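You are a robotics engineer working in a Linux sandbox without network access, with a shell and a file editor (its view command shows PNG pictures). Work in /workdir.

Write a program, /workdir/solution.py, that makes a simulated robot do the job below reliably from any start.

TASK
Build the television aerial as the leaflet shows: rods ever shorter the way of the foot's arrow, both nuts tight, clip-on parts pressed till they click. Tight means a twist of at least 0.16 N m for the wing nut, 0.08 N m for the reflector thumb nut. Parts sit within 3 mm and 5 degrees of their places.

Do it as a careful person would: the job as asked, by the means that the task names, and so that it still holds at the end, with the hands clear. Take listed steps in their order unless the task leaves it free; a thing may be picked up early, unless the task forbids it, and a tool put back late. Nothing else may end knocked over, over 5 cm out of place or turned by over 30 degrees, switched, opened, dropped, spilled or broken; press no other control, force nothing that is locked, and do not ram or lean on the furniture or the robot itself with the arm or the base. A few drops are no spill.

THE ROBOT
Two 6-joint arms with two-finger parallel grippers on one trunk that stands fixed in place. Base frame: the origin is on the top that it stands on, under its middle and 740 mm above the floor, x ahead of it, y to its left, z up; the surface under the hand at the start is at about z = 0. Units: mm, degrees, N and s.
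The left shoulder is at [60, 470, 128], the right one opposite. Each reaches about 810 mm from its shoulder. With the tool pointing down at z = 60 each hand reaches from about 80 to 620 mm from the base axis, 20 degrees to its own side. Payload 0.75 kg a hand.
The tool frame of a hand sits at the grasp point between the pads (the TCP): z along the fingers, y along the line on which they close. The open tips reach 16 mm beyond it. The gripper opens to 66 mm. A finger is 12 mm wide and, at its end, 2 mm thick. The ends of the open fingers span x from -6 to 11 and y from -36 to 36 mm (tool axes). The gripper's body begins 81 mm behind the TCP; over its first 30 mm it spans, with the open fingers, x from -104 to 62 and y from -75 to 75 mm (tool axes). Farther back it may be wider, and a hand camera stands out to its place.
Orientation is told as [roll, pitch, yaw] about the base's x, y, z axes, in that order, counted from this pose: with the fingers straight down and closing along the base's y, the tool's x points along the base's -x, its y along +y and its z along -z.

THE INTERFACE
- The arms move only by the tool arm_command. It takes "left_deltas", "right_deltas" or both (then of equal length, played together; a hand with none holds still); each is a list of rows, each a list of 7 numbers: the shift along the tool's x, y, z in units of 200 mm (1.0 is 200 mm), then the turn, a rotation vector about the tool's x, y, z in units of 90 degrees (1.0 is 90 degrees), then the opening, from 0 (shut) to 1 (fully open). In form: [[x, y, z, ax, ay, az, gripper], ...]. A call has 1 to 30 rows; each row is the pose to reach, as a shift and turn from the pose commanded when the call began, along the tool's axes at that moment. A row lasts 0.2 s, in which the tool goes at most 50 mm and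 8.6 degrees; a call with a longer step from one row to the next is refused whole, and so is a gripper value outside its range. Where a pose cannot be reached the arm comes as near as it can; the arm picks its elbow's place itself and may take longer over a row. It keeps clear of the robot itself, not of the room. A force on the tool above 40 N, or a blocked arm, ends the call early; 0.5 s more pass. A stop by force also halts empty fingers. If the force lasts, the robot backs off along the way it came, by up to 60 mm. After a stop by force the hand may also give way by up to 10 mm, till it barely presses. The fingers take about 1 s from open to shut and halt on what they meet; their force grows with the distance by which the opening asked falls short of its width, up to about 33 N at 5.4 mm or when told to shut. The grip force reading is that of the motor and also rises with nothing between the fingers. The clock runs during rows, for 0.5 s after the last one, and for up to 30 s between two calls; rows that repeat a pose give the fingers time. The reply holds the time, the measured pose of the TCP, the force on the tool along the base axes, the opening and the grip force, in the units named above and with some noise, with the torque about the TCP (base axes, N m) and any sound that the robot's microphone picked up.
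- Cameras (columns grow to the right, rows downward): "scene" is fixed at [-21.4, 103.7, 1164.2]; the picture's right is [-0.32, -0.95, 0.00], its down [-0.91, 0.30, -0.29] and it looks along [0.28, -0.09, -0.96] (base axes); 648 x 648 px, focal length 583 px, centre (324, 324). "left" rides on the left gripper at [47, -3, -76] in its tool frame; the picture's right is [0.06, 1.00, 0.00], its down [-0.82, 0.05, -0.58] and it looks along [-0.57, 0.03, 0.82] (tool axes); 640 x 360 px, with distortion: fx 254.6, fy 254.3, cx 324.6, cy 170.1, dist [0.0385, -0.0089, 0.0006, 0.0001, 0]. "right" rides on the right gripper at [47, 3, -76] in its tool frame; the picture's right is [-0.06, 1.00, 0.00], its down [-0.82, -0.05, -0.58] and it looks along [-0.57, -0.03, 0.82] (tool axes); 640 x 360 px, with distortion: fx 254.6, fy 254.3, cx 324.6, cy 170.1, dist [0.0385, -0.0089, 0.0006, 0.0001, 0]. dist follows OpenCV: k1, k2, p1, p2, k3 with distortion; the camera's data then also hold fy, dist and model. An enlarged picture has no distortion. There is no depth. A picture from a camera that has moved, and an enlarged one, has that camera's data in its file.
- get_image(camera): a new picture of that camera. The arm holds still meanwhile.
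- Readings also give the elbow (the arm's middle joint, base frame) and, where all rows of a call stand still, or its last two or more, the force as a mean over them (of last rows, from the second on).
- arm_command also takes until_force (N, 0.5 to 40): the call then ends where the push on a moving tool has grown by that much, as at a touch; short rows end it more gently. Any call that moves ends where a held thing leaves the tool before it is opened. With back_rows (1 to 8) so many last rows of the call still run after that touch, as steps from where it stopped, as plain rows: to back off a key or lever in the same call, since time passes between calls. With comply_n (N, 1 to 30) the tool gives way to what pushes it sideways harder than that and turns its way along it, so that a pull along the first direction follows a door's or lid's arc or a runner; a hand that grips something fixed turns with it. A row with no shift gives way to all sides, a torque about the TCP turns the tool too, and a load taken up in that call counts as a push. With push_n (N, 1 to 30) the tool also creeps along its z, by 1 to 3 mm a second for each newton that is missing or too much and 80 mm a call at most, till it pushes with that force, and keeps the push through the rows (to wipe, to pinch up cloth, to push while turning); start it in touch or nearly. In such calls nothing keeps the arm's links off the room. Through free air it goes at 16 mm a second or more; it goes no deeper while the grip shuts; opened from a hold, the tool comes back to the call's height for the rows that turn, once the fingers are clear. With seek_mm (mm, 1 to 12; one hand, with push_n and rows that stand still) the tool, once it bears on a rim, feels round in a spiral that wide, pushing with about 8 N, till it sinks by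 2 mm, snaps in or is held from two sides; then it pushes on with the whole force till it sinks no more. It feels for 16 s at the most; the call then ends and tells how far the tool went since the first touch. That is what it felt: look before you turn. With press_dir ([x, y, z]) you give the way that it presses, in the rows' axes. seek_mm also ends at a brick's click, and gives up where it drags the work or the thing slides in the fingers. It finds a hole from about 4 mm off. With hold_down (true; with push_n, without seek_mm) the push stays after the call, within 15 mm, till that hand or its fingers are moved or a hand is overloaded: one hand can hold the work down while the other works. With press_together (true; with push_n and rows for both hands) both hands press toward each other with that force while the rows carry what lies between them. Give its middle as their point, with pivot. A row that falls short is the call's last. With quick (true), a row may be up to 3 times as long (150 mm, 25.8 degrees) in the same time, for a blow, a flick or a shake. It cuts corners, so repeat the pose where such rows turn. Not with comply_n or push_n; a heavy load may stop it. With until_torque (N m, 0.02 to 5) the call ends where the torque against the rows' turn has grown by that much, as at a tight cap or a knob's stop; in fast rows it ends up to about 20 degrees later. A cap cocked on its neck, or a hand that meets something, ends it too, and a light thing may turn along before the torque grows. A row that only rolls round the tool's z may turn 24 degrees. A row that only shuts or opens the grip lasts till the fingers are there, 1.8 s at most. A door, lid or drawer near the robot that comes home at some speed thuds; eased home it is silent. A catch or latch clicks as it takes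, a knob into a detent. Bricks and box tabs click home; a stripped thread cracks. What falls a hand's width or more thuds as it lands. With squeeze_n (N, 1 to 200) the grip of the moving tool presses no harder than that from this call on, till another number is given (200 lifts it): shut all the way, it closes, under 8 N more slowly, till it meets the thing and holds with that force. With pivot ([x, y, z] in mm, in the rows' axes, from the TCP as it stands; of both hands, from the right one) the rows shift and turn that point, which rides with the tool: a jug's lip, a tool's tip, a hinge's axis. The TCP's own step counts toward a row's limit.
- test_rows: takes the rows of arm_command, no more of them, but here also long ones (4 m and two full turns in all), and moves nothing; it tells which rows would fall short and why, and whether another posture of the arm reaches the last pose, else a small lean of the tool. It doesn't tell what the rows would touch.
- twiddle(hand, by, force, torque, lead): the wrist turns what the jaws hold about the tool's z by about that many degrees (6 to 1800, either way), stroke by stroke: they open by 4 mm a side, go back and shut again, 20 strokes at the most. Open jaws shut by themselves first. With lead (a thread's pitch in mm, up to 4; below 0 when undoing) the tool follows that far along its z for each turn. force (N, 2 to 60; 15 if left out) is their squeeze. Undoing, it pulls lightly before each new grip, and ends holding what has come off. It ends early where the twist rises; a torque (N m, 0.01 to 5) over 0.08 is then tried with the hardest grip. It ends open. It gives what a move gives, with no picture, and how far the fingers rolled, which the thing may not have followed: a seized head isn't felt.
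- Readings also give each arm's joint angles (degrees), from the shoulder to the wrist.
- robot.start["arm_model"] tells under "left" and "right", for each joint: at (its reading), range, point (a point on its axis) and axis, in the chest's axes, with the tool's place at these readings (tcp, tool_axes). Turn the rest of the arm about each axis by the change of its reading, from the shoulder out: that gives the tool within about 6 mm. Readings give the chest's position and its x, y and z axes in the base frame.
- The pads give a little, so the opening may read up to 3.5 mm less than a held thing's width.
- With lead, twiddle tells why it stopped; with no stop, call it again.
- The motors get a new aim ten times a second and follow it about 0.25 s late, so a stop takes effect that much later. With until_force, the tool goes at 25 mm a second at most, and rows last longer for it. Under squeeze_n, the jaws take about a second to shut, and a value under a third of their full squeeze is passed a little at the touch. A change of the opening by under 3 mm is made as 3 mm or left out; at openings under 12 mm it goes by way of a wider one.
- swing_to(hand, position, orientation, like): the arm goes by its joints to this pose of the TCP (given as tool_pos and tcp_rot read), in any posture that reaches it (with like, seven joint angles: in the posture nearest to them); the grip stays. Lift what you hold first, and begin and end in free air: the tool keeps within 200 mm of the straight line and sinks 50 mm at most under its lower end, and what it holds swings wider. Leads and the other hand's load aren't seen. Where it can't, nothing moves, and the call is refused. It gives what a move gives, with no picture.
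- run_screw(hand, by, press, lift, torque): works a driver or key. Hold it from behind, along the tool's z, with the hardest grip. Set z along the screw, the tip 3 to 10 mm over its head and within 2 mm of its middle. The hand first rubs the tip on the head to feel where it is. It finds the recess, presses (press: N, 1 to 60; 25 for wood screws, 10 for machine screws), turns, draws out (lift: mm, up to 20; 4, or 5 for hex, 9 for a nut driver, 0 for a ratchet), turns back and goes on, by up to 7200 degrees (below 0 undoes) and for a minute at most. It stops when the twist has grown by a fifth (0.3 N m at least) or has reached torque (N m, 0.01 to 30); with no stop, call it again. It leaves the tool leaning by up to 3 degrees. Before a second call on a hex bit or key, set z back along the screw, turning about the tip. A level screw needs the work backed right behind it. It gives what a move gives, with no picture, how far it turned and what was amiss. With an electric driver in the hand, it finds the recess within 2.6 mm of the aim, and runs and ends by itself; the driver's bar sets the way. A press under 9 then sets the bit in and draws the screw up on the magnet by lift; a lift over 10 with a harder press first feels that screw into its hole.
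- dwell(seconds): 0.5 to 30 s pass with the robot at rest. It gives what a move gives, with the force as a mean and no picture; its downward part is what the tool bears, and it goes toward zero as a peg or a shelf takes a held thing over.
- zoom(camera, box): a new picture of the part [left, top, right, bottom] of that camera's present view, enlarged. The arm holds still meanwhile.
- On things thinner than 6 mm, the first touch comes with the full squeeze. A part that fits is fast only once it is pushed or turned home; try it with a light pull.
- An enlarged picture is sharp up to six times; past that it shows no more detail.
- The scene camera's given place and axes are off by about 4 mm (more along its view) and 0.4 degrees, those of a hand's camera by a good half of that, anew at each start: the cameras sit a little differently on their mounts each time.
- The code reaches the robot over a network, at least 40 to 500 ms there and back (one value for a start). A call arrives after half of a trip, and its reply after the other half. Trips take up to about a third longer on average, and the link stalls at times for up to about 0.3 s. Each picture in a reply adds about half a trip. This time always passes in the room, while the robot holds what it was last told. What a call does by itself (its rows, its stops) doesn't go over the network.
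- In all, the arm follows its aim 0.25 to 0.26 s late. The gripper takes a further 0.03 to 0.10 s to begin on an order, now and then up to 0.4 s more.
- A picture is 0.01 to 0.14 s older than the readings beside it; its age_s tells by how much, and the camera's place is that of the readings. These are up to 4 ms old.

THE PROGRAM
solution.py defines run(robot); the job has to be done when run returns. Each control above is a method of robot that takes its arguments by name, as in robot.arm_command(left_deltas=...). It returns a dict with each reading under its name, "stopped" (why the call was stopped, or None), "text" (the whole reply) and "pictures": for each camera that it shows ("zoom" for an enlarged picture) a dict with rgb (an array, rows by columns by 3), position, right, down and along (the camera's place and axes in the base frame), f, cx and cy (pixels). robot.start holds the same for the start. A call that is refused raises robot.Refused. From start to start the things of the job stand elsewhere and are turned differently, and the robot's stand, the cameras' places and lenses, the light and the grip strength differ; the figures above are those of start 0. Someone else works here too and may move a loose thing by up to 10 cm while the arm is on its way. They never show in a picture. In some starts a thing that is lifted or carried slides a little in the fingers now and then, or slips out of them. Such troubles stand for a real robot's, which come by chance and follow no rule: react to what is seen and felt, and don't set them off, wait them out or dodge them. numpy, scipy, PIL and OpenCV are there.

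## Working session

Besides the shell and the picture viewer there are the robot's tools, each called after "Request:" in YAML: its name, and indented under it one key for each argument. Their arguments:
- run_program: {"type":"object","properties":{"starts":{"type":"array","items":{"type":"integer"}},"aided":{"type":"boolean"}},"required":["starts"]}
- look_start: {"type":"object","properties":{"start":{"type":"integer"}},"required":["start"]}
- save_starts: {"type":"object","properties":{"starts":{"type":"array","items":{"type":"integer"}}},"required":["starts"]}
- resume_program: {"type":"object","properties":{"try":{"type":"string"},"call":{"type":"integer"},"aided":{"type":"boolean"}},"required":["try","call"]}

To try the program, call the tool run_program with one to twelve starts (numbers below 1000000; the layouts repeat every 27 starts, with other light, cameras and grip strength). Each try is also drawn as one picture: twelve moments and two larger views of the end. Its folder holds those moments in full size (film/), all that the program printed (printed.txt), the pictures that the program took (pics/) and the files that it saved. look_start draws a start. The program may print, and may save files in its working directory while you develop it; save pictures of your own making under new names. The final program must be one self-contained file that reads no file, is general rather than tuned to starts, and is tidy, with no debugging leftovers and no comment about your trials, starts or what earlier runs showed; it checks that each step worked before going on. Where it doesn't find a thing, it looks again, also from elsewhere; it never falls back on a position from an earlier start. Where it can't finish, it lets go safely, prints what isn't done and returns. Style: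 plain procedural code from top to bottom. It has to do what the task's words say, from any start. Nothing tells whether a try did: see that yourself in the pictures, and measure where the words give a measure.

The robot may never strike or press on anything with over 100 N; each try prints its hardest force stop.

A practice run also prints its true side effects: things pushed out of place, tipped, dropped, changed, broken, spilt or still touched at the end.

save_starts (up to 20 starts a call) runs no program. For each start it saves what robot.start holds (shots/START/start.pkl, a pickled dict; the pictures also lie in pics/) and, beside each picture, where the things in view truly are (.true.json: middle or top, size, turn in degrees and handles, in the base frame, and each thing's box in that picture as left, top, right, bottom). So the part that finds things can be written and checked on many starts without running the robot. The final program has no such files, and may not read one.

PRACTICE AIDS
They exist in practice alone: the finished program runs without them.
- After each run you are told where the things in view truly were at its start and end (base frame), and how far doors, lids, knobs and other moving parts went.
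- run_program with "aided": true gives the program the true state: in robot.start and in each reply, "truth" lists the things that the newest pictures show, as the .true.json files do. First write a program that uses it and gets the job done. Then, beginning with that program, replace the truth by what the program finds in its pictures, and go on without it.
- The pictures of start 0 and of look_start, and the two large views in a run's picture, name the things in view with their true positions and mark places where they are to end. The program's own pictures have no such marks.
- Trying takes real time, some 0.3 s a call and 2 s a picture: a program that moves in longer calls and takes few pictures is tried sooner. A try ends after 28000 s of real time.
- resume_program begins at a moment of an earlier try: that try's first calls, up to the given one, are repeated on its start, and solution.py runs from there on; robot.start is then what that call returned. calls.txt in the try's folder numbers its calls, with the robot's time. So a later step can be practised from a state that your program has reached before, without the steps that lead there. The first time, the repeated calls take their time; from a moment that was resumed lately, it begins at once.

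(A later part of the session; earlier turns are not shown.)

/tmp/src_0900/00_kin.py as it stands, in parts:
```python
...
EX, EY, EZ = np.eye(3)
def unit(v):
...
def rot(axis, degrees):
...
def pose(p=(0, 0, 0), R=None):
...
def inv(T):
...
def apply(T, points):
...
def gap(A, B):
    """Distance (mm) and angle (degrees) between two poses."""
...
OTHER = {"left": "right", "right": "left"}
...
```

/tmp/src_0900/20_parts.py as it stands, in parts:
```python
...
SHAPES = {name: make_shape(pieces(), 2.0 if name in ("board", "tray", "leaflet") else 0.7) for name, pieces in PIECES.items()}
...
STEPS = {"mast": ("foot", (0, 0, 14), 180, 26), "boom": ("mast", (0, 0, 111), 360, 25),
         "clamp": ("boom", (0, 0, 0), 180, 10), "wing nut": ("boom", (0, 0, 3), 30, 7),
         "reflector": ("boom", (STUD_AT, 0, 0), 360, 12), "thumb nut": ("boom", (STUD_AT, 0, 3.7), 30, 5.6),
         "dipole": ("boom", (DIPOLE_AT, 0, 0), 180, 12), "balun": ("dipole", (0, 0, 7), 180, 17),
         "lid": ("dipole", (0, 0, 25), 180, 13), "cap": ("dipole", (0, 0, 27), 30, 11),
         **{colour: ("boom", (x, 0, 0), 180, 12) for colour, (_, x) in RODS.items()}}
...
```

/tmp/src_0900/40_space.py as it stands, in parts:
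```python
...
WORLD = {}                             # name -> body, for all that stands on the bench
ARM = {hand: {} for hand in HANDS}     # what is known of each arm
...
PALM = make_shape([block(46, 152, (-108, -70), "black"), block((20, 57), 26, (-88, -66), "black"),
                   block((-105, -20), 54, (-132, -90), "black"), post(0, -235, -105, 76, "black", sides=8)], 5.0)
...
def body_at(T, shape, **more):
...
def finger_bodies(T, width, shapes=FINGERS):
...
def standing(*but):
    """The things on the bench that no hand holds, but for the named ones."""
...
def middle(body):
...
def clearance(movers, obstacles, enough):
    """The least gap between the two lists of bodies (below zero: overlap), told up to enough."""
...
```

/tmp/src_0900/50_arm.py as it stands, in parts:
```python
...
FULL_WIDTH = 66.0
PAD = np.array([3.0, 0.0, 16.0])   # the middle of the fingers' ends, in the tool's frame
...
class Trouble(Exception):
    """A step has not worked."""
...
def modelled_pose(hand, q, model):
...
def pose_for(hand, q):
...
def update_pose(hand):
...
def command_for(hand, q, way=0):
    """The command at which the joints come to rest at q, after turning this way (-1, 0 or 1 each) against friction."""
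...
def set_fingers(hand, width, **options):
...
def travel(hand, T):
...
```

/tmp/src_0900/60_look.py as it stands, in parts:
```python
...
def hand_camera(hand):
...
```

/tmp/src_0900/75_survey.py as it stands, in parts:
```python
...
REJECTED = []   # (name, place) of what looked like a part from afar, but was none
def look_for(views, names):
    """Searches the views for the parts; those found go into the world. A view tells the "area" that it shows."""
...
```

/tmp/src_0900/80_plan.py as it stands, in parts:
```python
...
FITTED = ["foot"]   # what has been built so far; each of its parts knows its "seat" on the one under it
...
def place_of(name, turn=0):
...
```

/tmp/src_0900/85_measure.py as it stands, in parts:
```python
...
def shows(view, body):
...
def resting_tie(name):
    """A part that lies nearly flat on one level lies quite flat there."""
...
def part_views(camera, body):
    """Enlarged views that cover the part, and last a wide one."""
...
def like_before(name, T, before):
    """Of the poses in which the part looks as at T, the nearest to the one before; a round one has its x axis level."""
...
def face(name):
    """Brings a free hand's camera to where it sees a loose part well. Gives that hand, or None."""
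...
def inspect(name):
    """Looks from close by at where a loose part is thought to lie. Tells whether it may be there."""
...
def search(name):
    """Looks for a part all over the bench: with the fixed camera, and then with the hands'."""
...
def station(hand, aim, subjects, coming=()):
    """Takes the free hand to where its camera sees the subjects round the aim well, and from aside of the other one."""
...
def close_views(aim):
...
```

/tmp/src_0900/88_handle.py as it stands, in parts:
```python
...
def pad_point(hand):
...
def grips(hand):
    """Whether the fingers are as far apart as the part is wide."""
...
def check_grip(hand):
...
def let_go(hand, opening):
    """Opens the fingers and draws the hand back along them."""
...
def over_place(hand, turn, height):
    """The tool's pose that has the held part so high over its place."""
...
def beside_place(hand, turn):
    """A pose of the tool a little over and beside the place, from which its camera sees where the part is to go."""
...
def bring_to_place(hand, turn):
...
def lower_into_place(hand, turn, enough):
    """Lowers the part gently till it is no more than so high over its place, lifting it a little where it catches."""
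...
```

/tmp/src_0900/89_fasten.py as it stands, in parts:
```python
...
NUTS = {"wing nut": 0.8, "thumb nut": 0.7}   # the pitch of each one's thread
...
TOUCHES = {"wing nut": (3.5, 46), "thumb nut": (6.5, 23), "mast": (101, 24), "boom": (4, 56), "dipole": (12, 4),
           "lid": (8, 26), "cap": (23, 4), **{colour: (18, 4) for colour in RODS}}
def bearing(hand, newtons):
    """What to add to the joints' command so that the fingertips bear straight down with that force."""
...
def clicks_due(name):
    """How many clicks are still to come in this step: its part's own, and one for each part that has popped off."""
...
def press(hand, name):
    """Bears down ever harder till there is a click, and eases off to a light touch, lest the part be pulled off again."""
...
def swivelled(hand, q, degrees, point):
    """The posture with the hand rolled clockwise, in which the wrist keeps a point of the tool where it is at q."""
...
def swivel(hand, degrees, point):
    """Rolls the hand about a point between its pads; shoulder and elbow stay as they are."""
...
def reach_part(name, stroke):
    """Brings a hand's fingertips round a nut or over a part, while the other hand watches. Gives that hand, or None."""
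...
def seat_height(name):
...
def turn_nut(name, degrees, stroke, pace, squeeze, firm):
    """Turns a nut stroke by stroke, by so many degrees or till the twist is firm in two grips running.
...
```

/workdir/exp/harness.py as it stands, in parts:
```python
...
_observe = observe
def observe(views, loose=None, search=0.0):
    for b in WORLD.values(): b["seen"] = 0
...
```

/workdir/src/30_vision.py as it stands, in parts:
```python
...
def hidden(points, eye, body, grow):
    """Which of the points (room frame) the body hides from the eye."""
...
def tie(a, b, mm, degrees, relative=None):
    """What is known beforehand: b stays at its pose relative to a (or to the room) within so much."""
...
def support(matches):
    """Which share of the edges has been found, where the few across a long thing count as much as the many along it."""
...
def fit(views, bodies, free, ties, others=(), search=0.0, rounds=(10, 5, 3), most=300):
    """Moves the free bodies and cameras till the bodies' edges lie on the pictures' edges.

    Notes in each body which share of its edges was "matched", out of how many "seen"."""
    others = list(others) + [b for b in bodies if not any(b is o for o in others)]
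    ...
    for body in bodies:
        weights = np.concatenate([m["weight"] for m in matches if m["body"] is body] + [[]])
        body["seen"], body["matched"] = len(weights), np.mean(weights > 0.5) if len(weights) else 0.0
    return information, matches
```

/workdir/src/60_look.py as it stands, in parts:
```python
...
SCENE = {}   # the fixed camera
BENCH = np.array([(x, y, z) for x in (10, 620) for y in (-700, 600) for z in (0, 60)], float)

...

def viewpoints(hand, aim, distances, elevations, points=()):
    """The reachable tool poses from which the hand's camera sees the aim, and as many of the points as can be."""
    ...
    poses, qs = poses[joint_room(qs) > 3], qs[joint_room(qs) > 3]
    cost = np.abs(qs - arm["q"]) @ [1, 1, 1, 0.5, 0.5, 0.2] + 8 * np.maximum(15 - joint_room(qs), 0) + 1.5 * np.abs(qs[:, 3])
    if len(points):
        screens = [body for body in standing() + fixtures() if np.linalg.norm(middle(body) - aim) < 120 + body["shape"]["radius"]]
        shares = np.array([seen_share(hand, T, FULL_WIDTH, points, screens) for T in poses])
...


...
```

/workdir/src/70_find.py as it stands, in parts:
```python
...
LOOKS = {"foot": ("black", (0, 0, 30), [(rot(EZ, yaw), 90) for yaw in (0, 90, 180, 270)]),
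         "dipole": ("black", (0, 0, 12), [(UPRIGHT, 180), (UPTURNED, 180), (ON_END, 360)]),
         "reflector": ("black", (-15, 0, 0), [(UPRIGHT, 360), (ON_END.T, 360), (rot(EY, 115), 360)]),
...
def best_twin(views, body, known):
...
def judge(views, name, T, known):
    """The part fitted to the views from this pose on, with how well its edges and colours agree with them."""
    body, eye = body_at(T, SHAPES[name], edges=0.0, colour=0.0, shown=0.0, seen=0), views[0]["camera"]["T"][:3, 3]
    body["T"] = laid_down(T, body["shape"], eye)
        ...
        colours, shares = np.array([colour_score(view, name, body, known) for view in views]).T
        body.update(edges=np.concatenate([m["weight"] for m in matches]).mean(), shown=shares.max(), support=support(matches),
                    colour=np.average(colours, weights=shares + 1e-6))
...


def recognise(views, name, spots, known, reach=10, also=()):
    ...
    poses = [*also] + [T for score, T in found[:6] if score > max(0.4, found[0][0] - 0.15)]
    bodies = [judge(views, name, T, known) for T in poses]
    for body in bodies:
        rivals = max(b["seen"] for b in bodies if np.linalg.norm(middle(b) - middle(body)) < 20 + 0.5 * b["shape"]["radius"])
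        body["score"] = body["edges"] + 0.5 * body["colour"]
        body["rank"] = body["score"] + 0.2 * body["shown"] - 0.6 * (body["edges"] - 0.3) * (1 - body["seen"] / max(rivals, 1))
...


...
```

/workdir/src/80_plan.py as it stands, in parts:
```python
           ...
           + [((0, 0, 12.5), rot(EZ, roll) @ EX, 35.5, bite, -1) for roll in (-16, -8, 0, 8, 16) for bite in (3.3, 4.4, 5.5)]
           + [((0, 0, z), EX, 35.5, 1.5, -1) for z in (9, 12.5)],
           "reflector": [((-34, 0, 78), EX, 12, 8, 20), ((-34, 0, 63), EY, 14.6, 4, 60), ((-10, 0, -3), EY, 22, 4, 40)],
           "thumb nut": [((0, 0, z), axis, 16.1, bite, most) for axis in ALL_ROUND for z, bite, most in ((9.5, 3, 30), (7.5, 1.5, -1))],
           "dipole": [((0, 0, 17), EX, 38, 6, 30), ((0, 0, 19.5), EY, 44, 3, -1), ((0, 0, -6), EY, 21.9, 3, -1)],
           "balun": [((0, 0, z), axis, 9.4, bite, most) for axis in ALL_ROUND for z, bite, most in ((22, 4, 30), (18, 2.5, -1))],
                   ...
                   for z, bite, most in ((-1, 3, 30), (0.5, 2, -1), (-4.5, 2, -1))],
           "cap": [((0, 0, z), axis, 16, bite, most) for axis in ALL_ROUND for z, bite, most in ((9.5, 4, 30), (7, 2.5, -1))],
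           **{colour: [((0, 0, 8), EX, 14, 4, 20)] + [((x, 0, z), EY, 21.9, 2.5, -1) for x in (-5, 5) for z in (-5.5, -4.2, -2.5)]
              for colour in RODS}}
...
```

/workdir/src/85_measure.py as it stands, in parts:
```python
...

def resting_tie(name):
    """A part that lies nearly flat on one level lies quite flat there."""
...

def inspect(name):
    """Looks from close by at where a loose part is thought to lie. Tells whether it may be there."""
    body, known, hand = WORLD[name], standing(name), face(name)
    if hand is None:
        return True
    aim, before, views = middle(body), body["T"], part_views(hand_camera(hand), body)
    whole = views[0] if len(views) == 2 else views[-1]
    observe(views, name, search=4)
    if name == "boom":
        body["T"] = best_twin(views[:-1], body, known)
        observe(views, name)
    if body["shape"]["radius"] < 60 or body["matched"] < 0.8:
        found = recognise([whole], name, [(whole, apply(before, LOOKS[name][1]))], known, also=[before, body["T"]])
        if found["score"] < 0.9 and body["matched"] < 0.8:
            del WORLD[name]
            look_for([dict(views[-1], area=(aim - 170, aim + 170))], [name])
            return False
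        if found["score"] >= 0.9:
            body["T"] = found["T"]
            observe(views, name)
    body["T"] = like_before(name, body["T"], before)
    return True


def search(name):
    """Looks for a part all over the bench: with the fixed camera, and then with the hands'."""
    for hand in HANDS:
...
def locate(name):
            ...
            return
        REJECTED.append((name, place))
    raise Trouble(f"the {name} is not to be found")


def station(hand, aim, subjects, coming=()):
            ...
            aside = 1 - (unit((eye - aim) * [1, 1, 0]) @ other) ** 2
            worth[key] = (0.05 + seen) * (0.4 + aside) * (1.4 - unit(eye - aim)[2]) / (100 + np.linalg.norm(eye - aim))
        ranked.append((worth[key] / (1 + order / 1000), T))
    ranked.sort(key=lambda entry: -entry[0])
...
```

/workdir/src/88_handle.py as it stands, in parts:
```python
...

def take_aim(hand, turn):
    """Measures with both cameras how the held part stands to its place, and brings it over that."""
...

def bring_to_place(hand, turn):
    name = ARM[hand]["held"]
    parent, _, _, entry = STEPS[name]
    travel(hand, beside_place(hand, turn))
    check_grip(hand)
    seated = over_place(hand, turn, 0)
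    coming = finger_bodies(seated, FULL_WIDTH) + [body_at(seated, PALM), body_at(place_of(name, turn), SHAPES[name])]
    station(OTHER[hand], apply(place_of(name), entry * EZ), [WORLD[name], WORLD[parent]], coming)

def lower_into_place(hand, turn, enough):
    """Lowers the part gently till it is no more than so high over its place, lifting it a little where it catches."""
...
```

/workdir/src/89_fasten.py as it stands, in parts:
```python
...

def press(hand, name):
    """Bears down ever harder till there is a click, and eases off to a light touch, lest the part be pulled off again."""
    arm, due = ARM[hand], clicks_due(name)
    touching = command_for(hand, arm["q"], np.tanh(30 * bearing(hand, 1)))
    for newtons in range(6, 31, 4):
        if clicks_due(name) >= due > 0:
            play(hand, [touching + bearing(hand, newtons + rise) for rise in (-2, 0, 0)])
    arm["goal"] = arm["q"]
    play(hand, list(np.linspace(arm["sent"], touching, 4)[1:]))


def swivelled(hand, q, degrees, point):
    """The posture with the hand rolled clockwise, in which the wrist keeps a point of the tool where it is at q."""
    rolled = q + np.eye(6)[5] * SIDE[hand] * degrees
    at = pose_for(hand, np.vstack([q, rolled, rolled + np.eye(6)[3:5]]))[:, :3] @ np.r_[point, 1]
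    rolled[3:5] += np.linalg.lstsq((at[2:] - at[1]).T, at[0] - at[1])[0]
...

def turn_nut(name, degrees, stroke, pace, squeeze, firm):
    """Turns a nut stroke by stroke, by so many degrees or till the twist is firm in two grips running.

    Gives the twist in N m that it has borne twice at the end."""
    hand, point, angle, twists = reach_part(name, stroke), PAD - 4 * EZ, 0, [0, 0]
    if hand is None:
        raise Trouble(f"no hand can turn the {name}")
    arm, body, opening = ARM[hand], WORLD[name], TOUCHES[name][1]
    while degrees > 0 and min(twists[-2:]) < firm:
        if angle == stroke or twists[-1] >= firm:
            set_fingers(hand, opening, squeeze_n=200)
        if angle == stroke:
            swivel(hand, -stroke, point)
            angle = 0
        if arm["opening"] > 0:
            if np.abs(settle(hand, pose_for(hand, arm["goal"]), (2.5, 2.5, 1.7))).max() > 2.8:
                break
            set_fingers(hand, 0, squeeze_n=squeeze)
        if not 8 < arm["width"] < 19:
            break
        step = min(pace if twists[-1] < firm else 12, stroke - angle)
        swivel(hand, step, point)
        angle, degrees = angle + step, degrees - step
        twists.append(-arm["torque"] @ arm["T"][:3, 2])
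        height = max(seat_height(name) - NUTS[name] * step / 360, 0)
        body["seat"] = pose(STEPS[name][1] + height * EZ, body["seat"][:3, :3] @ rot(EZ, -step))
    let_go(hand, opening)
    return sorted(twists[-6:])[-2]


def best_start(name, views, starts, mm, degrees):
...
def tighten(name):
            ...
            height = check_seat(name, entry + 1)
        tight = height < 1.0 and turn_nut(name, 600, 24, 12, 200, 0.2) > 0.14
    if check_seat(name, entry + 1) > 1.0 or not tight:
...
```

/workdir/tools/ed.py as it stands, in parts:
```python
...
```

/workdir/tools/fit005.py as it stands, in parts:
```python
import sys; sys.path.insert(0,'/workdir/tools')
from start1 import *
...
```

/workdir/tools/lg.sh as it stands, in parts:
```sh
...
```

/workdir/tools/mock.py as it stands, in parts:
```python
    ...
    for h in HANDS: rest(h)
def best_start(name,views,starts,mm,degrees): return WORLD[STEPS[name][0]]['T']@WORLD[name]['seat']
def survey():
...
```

```bash
cd /workdir && python - <<'EOF' || exit 1
import sys,json; sys.path.insert(0,'/workdir/tools')
from ed import *
# ---- vision
sub('30_vision','''    Notes in each body which share of its edges was "matched", out of how many "seen"."""''','''    Notes in each body which share of its edges was "matched", out of how many "seen", and their "support"."""''')
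sub('30_vision','''        weights = np.concatenate([m["weight"] for m in matches if m["body"] is body] + [[]])
        body["seen"], body["matched"] = len(weights), np.mean(weights > 0.5) if len(weights) else 0.0
''','''        own = [m for m in matches if m["body"] is body]
        weights = np.concatenate([m["weight"] for m in own] + [[]])
        body.update(seen=len(weights), matched=np.sum(weights > 0.5) / max(len(weights), 1), support=support(own))
''')
sub('70_find','''        body.update(edges=np.concatenate([m["weight"] for m in matches]).mean(), shown=shares.max(), support=support(matches),''',
'''        body.update(edges=min(np.concatenate([m["weight"] for m in matches]).mean(), body["support"] + 0.05), shown=shares.max(),''')
sub('70_find','''edges=0.0, colour=0.0, shown=0.0, seen=0)''','''edges=0.0, colour=0.0, shown=0.0, seen=0, support=0.0)''')
sub('70_find','''    bodies = [judge(views, name, T, known) for T in poses]
''','''    bodies = [judge(views, name, T, known) for T in poses]
    if name == "reflector" and bodies:   # its post and bars look the same with the channel on the other side
        bodies.append(judge(views, name, max(bodies, key=lambda body: body["edges"])["T"] @ pose(-68 * EX, rot(EZ, 180)), known))
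''')
cut('85_measure','def observe(','def resting_tie(','''def unknowns(cameras, bodies, loose):
    """The poses that a fit to these cameras' views may change, and what is known of them beforehand."""
    held, nodes, ties = [arm["held"] for arm in ARM.values()], [], []
    for hand, camera in cameras.items():
        arm = ARM[hand]
        nodes.append(camera)
        ties.append(tie(None, camera, 1.5, 0.4, modelled_pose(hand, arm["q"], arm["model"]) @ arm["mount"]))
        if arm["held"]:
            pads = {"T": camera["T"] @ inv(arm["mount"]) @ pose(PAD)}
            nodes += [pads, WORLD[arm["held"]]]
            ties += [tie(camera, pads, (2, 0.5, 2), (2, 6, 2)), tie(pads, nodes[-1], 0.01, 0.01)]
    for name, body in WORLD.items():
        if name == loose:
            ties.append(tie(WORLD[STEPS[name][0]], body, 3, (4, 4, 15), body["seat"]) if name in FITTED else resting_tie(name))
        elif name == "foot":
            ties.append(tie(None, body, (1.0, 1.0, 0.02), (0.02, 0.02, 0.5)))
        elif name in FITTED:
            ties.append(tie(WORLD[STEPS[name][0]], body, 0.3, 1.0 if name == "mast" else 0.6, body["seat"]))
        elif name not in held and any(body is b for b in bodies):
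            ties.append(tie(None, body, 0.8, min(2, 50 / body["shape"]["radius"])))
        else:
            continue
        nodes.append(body)
    return nodes, ties


def supports(matches, cameras, subjects):
    """How well each camera's views bear out each list of bodies that they show."""
    groups = [[m for m in matches if m["view"]["camera"] is camera and any(m["body"] is body for body in bodies)]
              for camera in cameras for bodies in subjects]
    return [support(group) for group in groups if sum(len(m["weight"]) for m in group) > 50] or [0.0]


def observe(views, loose=None, search=0.0):
    """Corrects the hands' poses and grips by the views, and the pose of one loose part; with both hands' views, the aerial's too.

    The last view of each hand is a wide one. Gives the weakest support of these things."""
    cameras = {view["camera"]["hand"]: view["camera"] for view in views}
    wide = list({view["camera"]["hand"]: view for view in views}.values())
    bodies = [body for body in WORLD.values() if any(shows(view, body) for view in views)]
    subjects = [[WORLD[name]] for name in (loose, *(ARM[hand]["held"] for hand in cameras)) if name]
    subjects += [[WORLD[name] for name in FITTED if name != loose]] * (len(cameras) == 2)
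    nodes, ties = unknowns(cameras, bodies, loose)
    starts, results = [dict(node) for node in nodes], []
    for stages in ([(views, search)], [(wide, 4), (views, 1.5)], [(views, 0 if search else 3)], [(wide, 12), (views, 3)]):
        for node, start in zip(nodes, starts):
            node["T"] = start["T"]
        for some, reach in stages:
            _, matches = fit(some, bodies, nodes, ties, WORLD.values(), reach, rounds=(12, 7, 4, 3), most=500)
        shares = supports(matches, cameras.values(), subjects)
        results.append((np.mean(shares) + 0.5 * support(matches), min(shares), [dict(node) for node in nodes]))
        if min(shares) > 0.7:
            break
    _, weakest, ends = max(results, key=lambda result: result[0])
    for node, start, end in zip(nodes, starts, ends):
        node.update(end)
        if "shape" in node and not any(node is body for group in subjects for body in group):
            node["T"] = start["T"]
    for hand, camera in cameras.items():
        arm = ARM[hand]
        tool = camera["T"] @ inv(arm["mount"])
        arm["trim"] = tool @ inv(modelled_pose(hand, arm["q"], arm["model"]))
        if arm["held"]:
            arm["grip"] = inv(tool) @ WORLD[arm["held"]]["T"]
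        update_pose(hand)
    return weakest


''')
cut('85_measure','def inspect(','def search(','''def inspect(name):
    """Looks from close by at where a loose part is thought to lie. Tells whether it may be there."""
    body, known, hand = WORLD[name], standing(name), face(name)
    if hand is None:
        return True
    aim, before, views = middle(body), body["T"], part_views(hand_camera(hand), body)
    whole, small = views[0] if len(views) == 2 else views[-1], body["shape"]["radius"] < 50
    observe(views, name, search=4)
    if name == "boom":
        body["T"] = best_twin(views[:-1], body, known)
        observe(views, name)
    if name != "boom" or body["support"] < 0.6:
        first, found = dict(body), recognise([whole], name, [(whole, apply(before, LOOKS[name][1]))], known, also=[before, body["T"]])
        body["T"] = found["T"]
        observe(views, name)
        if first["support"] > body["support"] + 0.12:
            body.update(first)
        if body["support"] < (0.64 if small else 0.5) or found["colour"] < 0.3 < found["shown"]:
            del WORLD[name]
            look_for([dict(views[-1], area=(aim - 170, aim + 170))], [name])
            return False
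    body["T"] = like_before(name, body["T"], before)
    return True


''')
EOF
grep -n "matched" src/8*.py src/9*.py; cat tools/survey.py | head -50; cat tools/mk.sh
```

```text
src/85_measure.py:173:        share = sum(part["matched"] * part["seen"] for part in parts) / (1 + sum(part["seen"] for part in parts))
src/88_handle.py:29:    if body["matched"] < 0.55 or gap(before, body["T"])[0] > 10:
src/88_handle.py:152:        if WORLD[name]["matched"] > 0.6 and max(gap(before, ARM[hand]["grip"])) < 2.5:
src/89_fasten.py:132:        results.append((body["matched"] * min(body["seen"] / 60, 1), body["T"]))
src/89_fasten.py:145:    if astray and body["matched"] < 0.7:
src/89_fasten.py:167:        if body["matched"] > 0.55 and np.hypot(*error[:2, 3]) < 2.4 and error[2, 3] < highest and askew < 4 + 50 / body["shape"]["radius"]:
src/89_fasten.py:170:    if body["matched"] <= 0.55:
from dev import *
import dev
NAMES={'aerial boom':'boom','boom clamp':'clamp','reflector grid':'reflector','balun board':'balun','aerial mast':'mast','wing nut':'wing nut','reflector thumb nut':'thumb nut','dipole loop':'dipole','grey dipole lid':'lid','red dust cap':'cap',**{c+' aerial rod':c for c in RODS}}
def truth(n):
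    return {NAMES.get(t['name'],t['name']):t for c in('left','right','scene') for t in json.load(open(f'/workdir/shots/{n%27}/pics/000_{c}.true.json'))['things']}
class Fake:
    def __init__(s,n): s.start=pickle.load(open(f'/workdir/shots/{n}/start.pkl','rb'))
def unslim(s,hand=None):
    for h in HANDS: ARM[h].update(q=s['arms'][h]['q'],width=s['arms'][h]['width']); update_pose(h)
    cam=SCENE if hand is None else hand_camera(hand)
    v=dict(camera=cam,f=s['f'],centre=s['centre'],image=np.float32(s['image']),size=np.array(s['image'].shape[1::-1]),faint=s['faint'])
    if hand is None: SCENE['T']=s['T'].copy(); v['blind']=arm_bodies('left')+arm_bodies('right')+robot_stands()
    else: v['blind']=blind_spots(cam)
    return v
def load(n):
    WORLD.clear(); LIGHT.clear(); connect(Fake(n)); SCENE['picture']=RIG['robot'].start['pictures']['scene']; return pickle.load(open(sorted(glob.glob(f'/workdir/runs/*_start{n}/survey.pkl'))[-1],'rb'))
def report(name,b,t):
    if t is None: return f'{name:10s} no truth'
    R=b['T'][:3,:3]; tilt=np.degrees(np.arccos(np.clip(R[2,2],-1,1))); yaw=np.degrees(np.arctan2(R[1,0],R[0,0]))
    return f"{name:10s} d={middle(b)-t['centre']} tilt {tilt:.0f}/{t['tilt']} yaw {yaw:.0f}/{t['yaw']:.0f}"
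def board_y(n):
    t=truth(n); return round((t['dipole']['centre'][1]-350)/100)*100+30
def gauge(n): return pose((340,board_y(n),0),rot(EZ,-90))@inv(WORLD['board']['T'])
def wrong(n,name,b,tol=4):
    t=truth(n).get(name)
    if t is None: return False
    T=gauge(n)@b['T']; tilt=np.degrees(np.arccos(np.clip(T[2,2],-1,1))); yaw=np.degrees(np.arctan2(T[1,0],T[0,0]))
    return np.linalg.norm(apply(T,b['shape']['centre'])-t['centre'])>tol or abs(tilt-t['tilt'])>12 or name in('boom','reflector') and abs((yaw-t['yaw']+180)%360-180)>10
def tell(n,name,b): return report(name,dict(b,T=gauge(n)@b['T']),truth(n).get(name))+' | s%.2f e%.2f c%.2f sh%.2f'%tuple(b.get(k,0) for k in('score','edges','colour','shown'))
#!/bin/bash
# mk.sh args...: mock runs on two cores
cd /workdir; rm -f /tmp/mock/out_*; printf '%s\n' "$@" | xargs -P 2 -I{} sh -c 'python tools/mock.py {} > /tmp/mock/out_{} 2>&1'; for a in "$@"; do cut -c1-330 /tmp/mock/out_$a; done
```

```bash
cd /workdir && W=220 tools/lg.sh 041_start8 640 760 | grep -v "offset\|press F" | head -30; echo; W=200 tools/lg.sh 041_start3 690 900 | grep -v "offset\|press F\|grip \[" | sed -E 's/(foot|dipole|mast|lid|red|orange|yellow|green|blue|white|balun|cap|clamp|wing nut):[0-9.x]+ //g' | head -50
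```

```text
[709] < plan leg(right w16.1/28 at [ 198. -461. 11.] lean 32 up -0.0 out 40 q25 -> right w16.1/21 at [196. 6. 16.] lean 30 up 0.0 out 40 q34 last False)
[709] > pick_up thumb nut right w16.1/28 at [ 198. -461. 11.] lean 32 up -0.0 out 40 q25
[713] observe right d[ 0.79 -0.45 -1.8 ]/0.7 thumb nut:0.85x362 moved [ 0.99 0.17 -2.7 ]/0.8
[716] settle 2 calls, miss [-0.1 1.17 -1.51] 0.6 bias [-0.02 -0.06 -0.01 0. -0.04 -0.06] F [ 0.3 0.5 -1.3]
[722] settle 6 calls, miss [ 0.64 2.2 -4.41] 1.0 bias [-0.02 -0.06 -0.01 0. -0.04 -0.06] F [ 3. 3.2 11.9]
[722] < pick_up TROUBLE the fingers do not get to the thumb nut
[722] < do_step TROUBLE the fingers do not get to the thumb nut
[722] FAILED thumb nut the fingers do not get to the thumb nut
[722] checkpoint fail1
[722] > let_go right 31.0
[724] > do_step thumb nut 1
[724] > take_stock
[737] AERIAL moved [1.8 0.5] 0.33
[737] > inspect thumb nut
[743] observe right d[1.2 1.04 2.38]/0.7 thumb nut:0.86x352 moved [-0.24 -0.85 -0.02]/0.4
[743] recognise thumb nut {'score': 1.21, 'edges': 0.8, 'colour': 0.82, 'shown': 1.0, 'seen': 171.0} off [1. 0.4]
[743] observe right d[-0. -0.01 0. ]/0.0 thumb nut:0.86x352 moved [0.05 0.07 0.19]/0.5
[743] < inspect True

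[703] settle 2 calls, miss [-1.5 0.6 -1.5] 0.3 bias [-0.03 -0.06 -0.12 0.07 -0.01 -0.07] F [0.4 0.1 0. ]
[713] settle 2 calls, miss [-0.11 0.94 -1.63] 0.2 bias [-0.03 -0.05 -0.2 0.04 0.06 -0.05] F [-1. 2.7 -0.8]
[719] twist 0.03 0.08 0.08 0.03 0.07 0.09 0.11 0.04 0.09 0.05 0.18 0.16 pad [369.1 201.4 144.5]
[719] > let_go left 23
[721] < turn_nut 0.16
[725] observe left d[-1.16 -0.22 -0.76]/0.2 right d[ 0.09 -0.11 -0.06]/0.1 reflector:0.87x1845 boom:0.95x862 t
[725] observe left d[ 0.01 -0.12 -0.22]/0.0 right d[ 0.1 -0.13 -0.24]/0.0 reflector:0.87x1845 boom:0.94x865 th
[725] SEAT thumb nut False [-0.41 -0.27 -0.33] [-0.86 1.1 -0.01] 0.88
[725] > turn_nut thumb nut 600 24 12 200 0.2
[725] > reach_part thumb nut 24
[733] observe left d[0.82 0.25 0.69]/0.2 right d[-1. 0.04 -0.5 ]/0.1 reflector:0.87x1507 boom:0.95x734 wing nut:1.
[734] settle 1 calls, miss [-0.26 -0.12 -0.16] 0.3 bias [-0.01 -0.02 -0.18 0.05 0.05 -0.03] F [ 0.9 -0.2 0.2]
[734] < reach_part left
[779] twist 0.10 0.22 0.05 0.21 0.06 0.18 0.07 0.16 0.09 0.20 0.08 0.20 0.10 0.14 0.07 0.14 0.05 0.16 pad [370.3 203.9 142.9] 14.1
[824] twist 0.11 0.10 0.10 0.16 0.07 0.09 0.11 0.08 0.09 0.10 0.05 0.08 0.14 0.10 0.10 0.14 0.09 0.07 pad [370.3 204.7 143.2] 14.1
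[857] twist 0.13 0.09 0.08 0.08 0.11 0.06 0.15 0.09 0.10 0.07 0.13 0.07 0.11 0.03 pad [371.3 204.3 143.2]
[857] > let_go left 23
[859] < turn_nut 0.11
[863] observe left d[-0.45 0.07 -0.24]/0.2 right d[0.04 0.22 0.39]/0.2 reflector:0.87x1634 boom:0.95x1001 balun:0
[863] observe left d[-0.02 -0.01 0.01]/0.0 right d[-0.02 0.01 0.02]/0.0 reflector:0.88x1632 boom:0.95x1001 balun:
[863] SEAT thumb nut False [-0.03 -0.05 -0.27] [-0.02 0.17 -0. ] 0.85
[863] < do_step TROUBLE the thumb nut is not tight
[863] FAILED thumb nut the thumb nut is not tight
[863] checkpoint fail1
[863] > do_step thumb nut 1
[863] > take_stock
[877] AERIAL moved [2.1 0.6] 0.32
[877] > turn_nut thumb nut 600 24 12 200 0.2
[877] > reach_part thumb nut 24
[887] observe left d[ 0.18 -2.17 1.54]/0.3 right d[-1.83 -0.86 1.12]/0.5 reflector:0.93x1569 boom:0.95x773 wing nu
[888] settle 1 calls, miss [ 0.28 0.09 -0.18] 0.1 bias [-0.04 0.02 -0.13 0.06 0.06 -0.03] F [ 1.2 -0.7 0.9]
[888] < reach_part left
```

```bash
cd /workdir && W=200 tools/lg.sh 041_start15 730 1480 | grep -v "press F\|grip \[" | sed -E 's/(foot|dipole|mast|lid|red|orange|yellow|green|blue|white|balun|cap|clamp|wing nut):[0-9.x]+ //g' | uniq | head -90
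```

```text
[741] < plan leg(left w16.1/28 at [200. 2. 8.] lean 10 up 1.0 out 40 q36 -> left w16.1/28 at [366. 204. 136.] lean 10 up 1.0 out 1 q35 last True)
[741] > pick_up thumb nut left w16.1/28 at [200. 2. 8.] lean 10 up 1.0 out 40 q36
[745] observe left d[ 0.74 -1.11 0.3 ]/0.4 thumb nut:0.90x320 moved [ 0.24 -0.93 -0.1 ]/1.5
[747] settle 1 calls, miss [-0.22 1.35 3. ] 0.3 bias [ 0.03 -0.05 0.16 -0.02 -0.04 0.04] F [ 0. 0.1 -1.9]
[748] settle 1 calls, miss [-1.14 -0.26 -0.32] 0.2 bias [ 0.03 -0.05 0.16 -0.02 -0.04 0.04] F [ 0.2 2. -0.3]
[752] observe left d[-0.17 0.28 -0.04]/0.1 thumb nut:0.98x178 
[760] > lower_into_place left 180 4.85
[764] observe left d[ 4.13 0.04 -0.6 ]/0.9 right d[-3.59 -0.79 0.02]/0.5 reflector:0.27x1226 boom:0.57x657 thumb nut:0.96x312 
[765] settle 1 calls, miss [-0.71 -0.98 -0.84] 0.1 bias [ 0.01 -0.06 0.15 -0.01 -0.04 0.01] F [ 2.2 -1.8 1.3]
[766] offset thumb nut [ 0.28 0.61 -1.81] [ 0.16 -0.09 0.15]
[770] observe left d[ 0.22 -0.99 0.03]/0.4 right d[-3.28 -2.44 2.23]/0.5 reflector:0.29x1055 boom:0.64x527 thumb nut:0.97x234 
[770] offset thumb nut [ 0.6 -0.86 -2.1 ] [-0.39 -0.4 -1.23]
[770] > let_go left 28.1
[771] ! arm_command {'heard': 'thud'}
[776] observe left d[-0.11 0.43 0.83]/0.3 right d[1.74 0.03 0.39]/0.3 reflector:0.27x1611 boom:0.54x505 thumb nut:0.18x646 moved [-1.67 -0.25 0.5
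[776] observe left d[0.01 0.05 0.35]/0.1 right d[ 0.11 0.03 -0.22]/0.0 reflector:0.27x1625 boom:0.56x501 thumb nut:0.22x674 moved [0.08 0.89 0.03
[776] SEAT thumb nut False [-1.9 -0.04 0.04] [-0.11 2.81 -0. ] 0.22
[776] > take_stock
[789] AERIAL moved [3.6 0.4] 0.30
[803] observe left d[-1.02 -0.15 0.72]/0.2 right d[1.14 1.2 0.12]/0.5 reflector:0.92x979 boom:0.99x574 thumb nut:0.39x332 moved [ 0.28 -1.13 -0.82]
[803] observe left d[ 0.05 -0.2 -0.05]/0.1 right d[ 0.08 -0.11 -0.06]/0.0 reflector:0.92x982 boom:0.99x576 thumb nut:0.52x336 moved [-0.08 0.06 0.29
[803] SEAT thumb nut True [14.3 -6.57 4.98] [-9.79 -6.31 0.54] 0.52
[803] < do_step TROUBLE the thumb nut does not sit in its place
[803] FAILED thumb nut the thumb nut does not sit in its place
[803] checkpoint fail3
[803] > do_step thumb nut 1
[803] > take_stock
[814] AERIAL moved [1.4 0.6] 0.32
[814] > inspect thumb nut
[819] observe left d[-0.22 0.23 0.56]/0.2 reflector:0.77x132 boom:0.99x275 thumb nut:0.94x328 moved [-0.64 0.49 0.08]/2.9
[819] recognise thumb nut {'score': 1.08, 'edges': 0.73, 'colour': 0.7, 'shown': 1.0, 'seen': 164.0} off [0.8 4.1]
[819] observe left d[ 0.09 -0.3 -0.12]/0.1 reflector:0.78x132 boom:0.99x275 thumb nut:0.93x328 moved [-0.14 -0.4 0.16]/1.4
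[819] < inspect True
[819] > plan thumb nut True
[951] < plan leg(left w16.1/28 at [336. 201. 8.] lean 40 up 1.0 out 49 q46 -> left w16.1/28 at [200. 0. 8.] lean 40 up 1.0 out 40 q20 last False)
[951] > pick_up thumb nut left w16.1/28 at [336. 201. 8.] lean 40 up 1.0 out 49 q46
[955] observe left d[ 1.61 -0.31 -1.12]/0.3 thumb nut:0.93x320 moved [ 1.29 -0.21 -0.23]/1.6
[957] settle 1 calls, miss [-1.08 -0.09 -1.09] 0.3 bias [ 0.08 -0.01 0.11 0.09 -0.06 0.05] F [-0.5 0.9 -1.7]
[958] settle 1 calls, miss [ 1.45 0.5 -0.45] 0.4 bias [ 0.08 -0.01 0.11 0.09 -0.06 0.05] F [-0.4 2.3 -0.9]
[962] observe left d[-0.44 0.57 0.14]/0.4 thumb nut:0.98x168 
[962] > put_down left left w16.1/28 at [200. 0. 8.] lean 40 up 1.0 out 40 q20
[965] > let_go left 28.1
[967] > inspect thumb nut
[973] observe left d[ 0.35 -0.96 0.57]/0.3 thumb nut:0.94x328 moved [ 2.55 -2.56 0.13]/0.4
[973] recognise thumb nut {'score': 1.12, 'edges': 0.78, 'colour': 0.69, 'shown': 1.0, 'seen': 160.0} off [3.5 1.8]
[973] observe left d[0.05 0.32 0.01]/0.0 thumb nut:0.94x320 moved [-0.02 0.32 0.09]/2.0
[973] < inspect True
[974] > plan thumb nut True
[1003] < plan leg(left w16.1/28 at [203. -2. 8.] lean 10 up 1.0 out 40 q40 -> left w16.1/28 at [367. 203. 138.] lean 10 up 1.0 out 1 q34 last True)
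[1003] > pick_up thumb nut left w16.1/28 at [203. -2. 8.] lean 10 up 1.0 out 40 q40
[1007] observe left d[-0.19 1.21 -0.78]/0.2 thumb nut:0.94x328 moved [-0.55 1.61 -0.4 ]/0.8
[1010] settle 2 calls, miss [ 0.62 1.41 -0.14] 0.3 bias [ 0.05 -0.01 0.1 0.06 -0.07 0.04] F [ 0.5 -2.9 -0.9]
[1011] settle 1 calls, miss [0.49 1.02 0.27] 0.3 bias [ 0.05 -0.01 0.1 0.06 -0.07 0.04] F [-0.7 3.2 -1.4]
[1015] observe left d[ 0.22 -1.69 -1.6 ]/0.8 thumb nut:1.00x170 
[1022] > lower_into_place left -90 4.85
[1026] observe left d[ 1.04 -0.05 0.04]/0.4 right d[0.86 0.48 1.3 ]/0.4 reflector:0.90x1350 boom:0.86x607 thumb nut:0.98x254 
[1030] settle 4 calls, miss [-0.12 -0.41 0.4 ] 0.1 bias [ 0.01 0.05 0.06 0. -0.11 0.07] F [ 0.5 -1. -1.9]
[1031] offset thumb nut [-0.15 0.7 4.09] [0.44 0.39 0.12]
[1035] observe left d[0.46 0.01 0.33]/0.2 right d[ 0.44 -0.01 0.77]/0.1 reflector:0.86x1126 boom:0.92x530 thumb nut:0.97x232 
[1035] offset thumb nut [-0.07 0.02 4.17] [0.24 0.06 0.08]
[1035] > let_go left 28.1
[1041] observe left d[-2.09 -0.59 0.08]/0.5 right d[-1.03 -0.41 -0.7 ]/0.2 reflector:0.88x1672 boom:0.93x523 thumb nut:0.87x694 moved [-1.43 -0.
[1041] observe left d[ 0.01 -0.01 0.01]/0.0 right d[-0. -0.05 0.03]/0.0 reflector:0.88x1672 boom:0.93x523 thumb nut:0.87x698 moved [ 0.03 -0. 0.
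[1041] SEAT thumb nut False [ 0.07 -0.09 4.19] [-0.38 -0.07 0. ] 0.87
[1041] > turn_nut thumb nut 2308.27 80 80 12 inf
[1041] > reach_part thumb nut 80
[1054] observe left d[ 0.15 -0.01 0.24]/0.5 right d[-1.44 0.25 0.76]/0.3 reflector:0.93x1669 boom:0.95x730 thumb 
[1055] settle 1 calls, miss [ 0.59 -0.46 0.01] 0.2 bias [ 0.02 0.02 -0.01 -0.01 -0.06 0.04] F [ 0.7 -0.4 -0.5]
[1055] < reach_part left
[1127] twist 0.05 0.09 0.07 0.09 0.07 0.08 0.06 0.05 0.07 0.14 0.12 0.06 0.10 0.08 0.06 0.04 0.08 0.06 pad [363.6 201.3 143. ] 15.0
[1169] twist 0.10 0.05 0.08 0.07 0.04 0.07 0.06 0.09 0.08 0.10 0.13 pad [364.9 202.8 143. ]
[1169] > let_go left 23
[1171] < turn_nut 0.1
[1175] observe left d[ 0.65 0.7 -0.67]/0.7 right d[1.39 0. 0.19]/0.3 reflector:0.89x1818 boom:0.93x818 thumb nut:
[1175] observe left d[ 0.11 -0.08 0.02]/0.0 right d[ 0.15 -0.11 0.01]/0.0 reflector:0.89x1818 boom:0.93x822 thumb
[1175] SEAT thumb nut False [-0.31 -0.13 -0.32] [-0.6 0.96 -0.01] 0.90
[1175] > turn_nut thumb nut 600 24 12 200 0.2
[1175] > reach_part thumb nut 24
[1183] observe left d[-0.3 -0.34 0.47]/0.1 right d[-0.62 0.47 0.02]/0.3 reflector:0.92x1526 boom:0.97x725 cap:0.
[1185] settle 2 calls, miss [ 0.75 -0.05 -0.45] 0.2 bias [ 0.02 0.01 0.04 0.02 -0.07 0.07] F [ 0.3 -1.3 0.3]
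[1185] < reach_part left
[1230] twist 0.12 0.23 0.09 0.17 0.09 0.20 0.11 0.21 0.04 0.16 0.06 0.20 0.08 0.13 0.07 0.15 0.09 0.13 pad [365. 201.3 144.3] 14.0
[1246] settle 1 calls, miss [ 0.06 0.29 -0.04] 0.3 bias [ 0.02 0.01 0.04 0.01 -0.07 0.09] F [-1.5 1.5 -1.7]
[1276] twist 0.11 0.16 0.12 0.10 0.11 0.11 0.06 0.12 0.11 0.13 0.11 0.09 0.09 0.05 0.10 0.11 0.10 0.09 pad [363.9 201.6 143.5] 14.0
[1309] twist 0.10 0.08 0.09 0.05 0.12 0.08 0.09 0.07 0.12 0.05 0.12 0.08 0.14 0.03 pad [365. 200.9 143.8]
[1309] > let_go left 23
[1311] < turn_nut 0.12
[1315] observe left d[-0.03 0.43 -0.14]/0.1 right d[-0.1 0.27 -0.45]/0.2 reflector:0.94x1474 boom:0.96x996 wing
[1315] observe left d[ 0.03 0.03 -0.01]/0.0 right d[ 0.01 0.04 -0.03]/0.0 reflector:0.94x1474 boom:0.96x996 win
[1315] SEAT thumb nut False [ 0.05 -0.04 -0.26] [-0.26 0.15 -0. ] 0.85
```

```bash
cd /workdir && python - <<'EOF' || exit 1
import sys,json; sys.path.insert(0,'/workdir/tools')
from ed import *
# ---- poor viewpoints are remembered
sub('60_look','''BENCH = np''','''POOR_EYES = []   # places from which a hand's camera has not made things out
BENCH = np''')
sub('60_look','''def viewpoints(''','''def letdowns(eyes):
    """How often the view from about each of these places has been of no use."""
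    return sum((np.linalg.norm(eyes - eye, axis=-1) < 55 for eye in POOR_EYES), np.zeros(eyes.shape[:-1]))


def viewpoints(''')
sub('60_look','''+ 1.5 * np.abs(qs[:, 3])
''','''+ 1.5 * np.abs(qs[:, 3])
    cost += 250 * letdowns((poses @ arm["mount"])[:, :3, 3])
''')
sub('85_measure','''        update_pose(hand)
    return weakest
''','''        update_pose(hand)
        if weakest < 0.5 and not arm["held"]:
            POOR_EYES.append(camera["T"][:3, 3])
    return weakest
''')
sub('85_measure','''            worth[key] = (0.05 + seen) * (0.4 + aside) * (1.4 - unit(eye - aim)[2]) / (100 + np.linalg.norm(eye - aim))
''','''            busy = hidden(np.array([aim + 3 * (aim - eye)]), aim, WORLD["leaflet"], 0)[0]
            worth[key] = ((0.05 + seen) * (0.4 + aside) * (1.4 - unit(eye - aim)[2]) / (100 + np.linalg.norm(eye - aim))
                          * 0.6 ** busy * 0.4 ** letdowns(eye))
''')
sub('85_measure','''        REJECTED.append((name, place))
    raise''','''        REJECTED.append((name, place))
    REJECTED.clear()
    raise''')
# ---- handling
sub('88_handle','''    if body["matched"] < 0.55 or gap(before, body["T"])[0] > 10:
        body["T"] = before
        raise Trouble(f"the {name} does not lie as it did")
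    body["T"] = like_before(name, body["T"], before)
''','''    if body["support"] < 0.5 or gap(before, body["T"])[0] > 10:
        body["T"] = before
        raise Trouble(f"the {name} does not lie as it did")
    body["T"] = like_before(name, body["T"], before)
    if clearance(finger_bodies(body["T"] @ hold["T"], opening - 2), standing(name), 0) < -1:
        raise Trouble(f"there is no room for the fingers at the {name}")
''')
cut('88_handle','def take_aim(','def lower_into_place(','''def watch(hand, turn):
    """Takes the other hand to where it sees the held part and its place."""
    name = ARM[hand]["held"]
    parent, _, _, entry = STEPS[name]
    seated = over_place(hand, turn, 0)
    coming = finger_bodies(seated, FULL_WIDTH) + [body_at(seated, PALM), body_at(place_of(name, turn), SHAPES[name])]
    station(OTHER[hand], apply(place_of(name), entry * EZ), [WORLD[name], WORLD[parent]], coming)


def take_aim(hand, turn):
    """Measures with both cameras how the held part stands to its place, and brings it over that."""
    name = ARM[hand]["held"]
    entry = STEPS[name][3]
    for _ in range(5):
        before, aim = ARM[hand]["grip"], (apply(place_of(name), entry * EZ) + apply(WORLD[name]["T"], (entry - 14) * EZ)) / 2
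        if observe(close_views(aim), search=5) < 0.5:
            watch(hand, turn)
        elif max(gap(before, ARM[hand]["grip"])) < 2.5:
            break
    else:
        raise Trouble(f"the {name} and its place are not to be made out")
    settle(hand, over_place(hand, turn, entry + 9), (1.5, 1.5, 4))
    check_grip(hand)


''')
sub('89_fasten','''    bring_to_place(hand, turn)
''','''    travel(hand, beside_place(hand, turn))
    check_grip(hand)
    watch(hand, turn)
''')
sub('89_fasten','body["matched"] * min','body["support"] * min')
sub('89_fasten','astray and body["matched"] < 0.7','astray and body["support"] < 0.7')
sub('89_fasten','if body["matched"] > 0.55 and','if body["support"] > 0.55 and')
sub('89_fasten','if body["matched"] <= 0.55','if body["support"] <= 0.55')
cut('89_fasten','def press(','def swivelled(','''def press(hand, name):
    """Bears down ever harder till there is a click, and eases off to a light touch, lest the part be pulled off again.

    With the part in the fingers it stops short of the force limit, and of pushing them down along the part."""
    arm, due, top = ARM[hand], clicks_due(name), pad_point(hand)[2]
    touching = command_for(hand, arm["q"], np.tanh(30 * bearing(hand, 1)))
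    for newtons in range(6, 31 if arm["held"] else 39, 4):
        if clicks_due(name) < due or arm["held"] and (np.linalg.norm(arm["force"]) > 29 or top - pad_point(hand)[2] > 8):
            break
        play(hand, [touching + bearing(hand, newtons + rise) for rise in (-2, 0, 0)])
    arm["goal"] = arm["q"]
    play(hand, list(np.linspace(arm["sent"], command_for(hand, arm["q"], np.tanh(30 * bearing(hand, 1))) if False else touching, 4)[1:]))


''')
sub('89_fasten','command_for(hand, arm["q"], np.tanh(30 * bearing(hand, 1))) if False else touching','touching')
cut('89_fasten','def turn_nut(','def best_start(','''def turn_nut(name, degrees, stroke, pace, squeeze, firm):
    """Turns a nut stroke by stroke, by so many degrees or till the twist has been firm in two grips out of three.

    Gives the twist in N m that it has borne in two of the last grips."""
    hand, point, angle, peaks = reach_part(name, stroke), PAD - 4 * EZ, 0, [0, 0, 0]
    if hand is None:
        raise Trouble(f"no hand can turn the {name}")
    arm, body, opening = ARM[hand], WORLD[name], TOUCHES[name][1]
    while degrees > 0 and np.median(peaks[-3:]) < firm:
        set_fingers(hand, opening, squeeze_n=200)
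        if angle > stroke - 24:
            swivel(hand, -angle, point)
            angle = 0
        if np.abs(settle(hand, pose_for(hand, arm["goal"]), (2.5, 2.5, 1.7))).max() > 2.8:
            break
        set_fingers(hand, 0, squeeze_n=squeeze)
        peaks.append(0)
        while angle < stroke and peaks[-1] < firm and 8 < arm["width"] < 19:
            step = min(pace if peaks[-2] < firm else 12, stroke - angle)
            swivel(hand, step, point)
            angle, degrees, peaks[-1] = angle + step, degrees - step, max(peaks[-1], -arm["torque"] @ arm["T"][:3, 2])
            height = max(seat_height(name) - NUTS[name] * step / 360, 0)
            body["seat"] = pose(STEPS[name][1] + height * EZ, body["seat"][:3, :3] @ rot(EZ, -step))
        if not 8 < arm["width"] < 19:
            break
    let_go(hand, opening)
    return sorted(peaks[-6:])[-2]


''')
sub('89_fasten','turn_nut(name, 600, 24, 12, 200, 0.2) > 0.14','turn_nut(name, 360, 24, 24, 200, 0.18) > 0.15')
sub('80_plan','''           + [((0, 0, z), EX, 35.5, 1.5, -1) for z in (9, 12.5)],''','''           + [((0, 0, z), EX, 35.5, 1.5, -1) for z in (9, 12.5)] + [((0, 0, 7), EZ, 14, bite, -1) for bite in (3.3, 1, -1.5)],''')
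sub('80_plan','''for z, bite, most in ((9.5, 3, 30), (7.5, 1.5, -1))],''','''for z, bite, most in ((9.5, 3, 30), (7.5, 1.5, -1))]
           + [((0, 0, 7), EZ, 14, bite, -1) for bite in (3, -2)],''')
sub('80_plan','''for z, bite, most in ((9.5, 4, 30), (7, 2.5, -1))],''','''for z, bite, most in ((9.5, 4, 30), (7, 2.5, -1))]
           + [((0, 0, 8.5), EZ, 17, bite, -1) for bite in (4, -2)],''')
EOF
cat dims.json | tr -d '\n' | grep -o '"\(hub_[hd]\|w[0-4][xz]\|wing_t\|th_[a-z]*\|cap_[a-z]*\)": *[-0-9.]*' | tr '\n' ' '; grep -n "test_rows" -A22 tools/mock.py | head -60; W=200 X=zzz tools/lg.sh 041_start13 225 260 | head -20
```

```text
"w0x": 6 "w0z": 1.5 "w1x": 17 "w1z": 8.3 "w2x": 18 "w2z": 16 "w3x": 11 "w3z": 17 "w4x": 5 "w4z": 9 "hub_h": 9 "hub_d": 13.8 "wing_t": 3 "th_c": 4 "th_cd": 11 "th_h": 14 "th_d": 16.1 "th_hole": 4.5 "cap_d": 16 "cap_h": 14.9 "cap_top": 17 "cap_e": 11.6 "cap_hole": 10.0 [227] observe right d[ 0.08 -0.46 -0.58]/0.1 orange:1.00x119 yellow:0.78x229 green:0.61x173 wing nut:0.79x574 thumb nut:0.83x132 red:0.35x420 white:0.72x99 moved [-1.18 -0.44 -1.43]/2.7
[227] recognise wing nut {'score': 1.1, 'edges': 0.69, 'colour': 0.82, 'shown': 1.0, 'seen': 289.0} off [2.1 3.2]
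[227] observe right d[ 0.02 -0.02 0.03]/0.0 orange:1.00x119 yellow:0.78x229 green:0.61x173 wing nut:0.79x574 thumb nut:0.83x132 red:0.34x420 white:0.74x99 moved [-0.1 0.01 -0.13]/0.6
[227] < inspect True
[228] ! test_rows {'right hand would fall short': "row 12 (row 12: the arm would meet the robot's body; shor
[229] ! test_rows {'right hand would fall short': "row 12 (row 12: the arm would meet the robot's body; shor
[230] ! test_rows {'right hand would fall short': "row 12 (row 12: the arm would meet the robot's body; shor
[231] ! test_rows {'right hand would fall short': "row 12 (row 12: the arm would meet the robot's body; shor
[232] ! test_rows {'right hand would fall short': "row 11, 12 (row 11: the arm would meet the robot's body; 
[233] ! test_rows {'right hand would fall short': "row 12 (row 12: the arm would meet the robot's body; shor
[234] ! test_rows {'right hand would fall short': "row 11, 12 (row 11: the arm would meet the robot's body; 
[235] ! test_rows {'right hand would fall short': "row 12 (row 12: the arm would meet the robot's body; shor
[236] ! test_rows {'right hand would fall short': "row 12 (row 12: the arm would meet the robot's body; shor
[237] ! test_rows {'right hand would fall short': "row 11, 12 (row 11: the arm would meet the robot's body; 
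[238] ! test_rows {'right hand would fall short': "row 11, 12 (row 11: the arm would meet the robot's body; 
[239] ! test_rows {'right hand would fall short': "row 11, 12 (row 11: the arm would meet the robot's body; 
[240] ! test_rows {'right hand would fall short': "row 12 (row 12: the arm would meet the robot's body; shor
[241] ! test_rows {'right hand would fall short': "row 11, 12 (row 11: the arm would meet the robot's body; 
[242] ! test_rows {'right hand would fall short': "row 11, 12 (row 11: the arm would meet the robot's body; 
[243] ! test_rows {'right hand would fall short': "row 12 (row 12: the arm would meet the robot's body; shor
```

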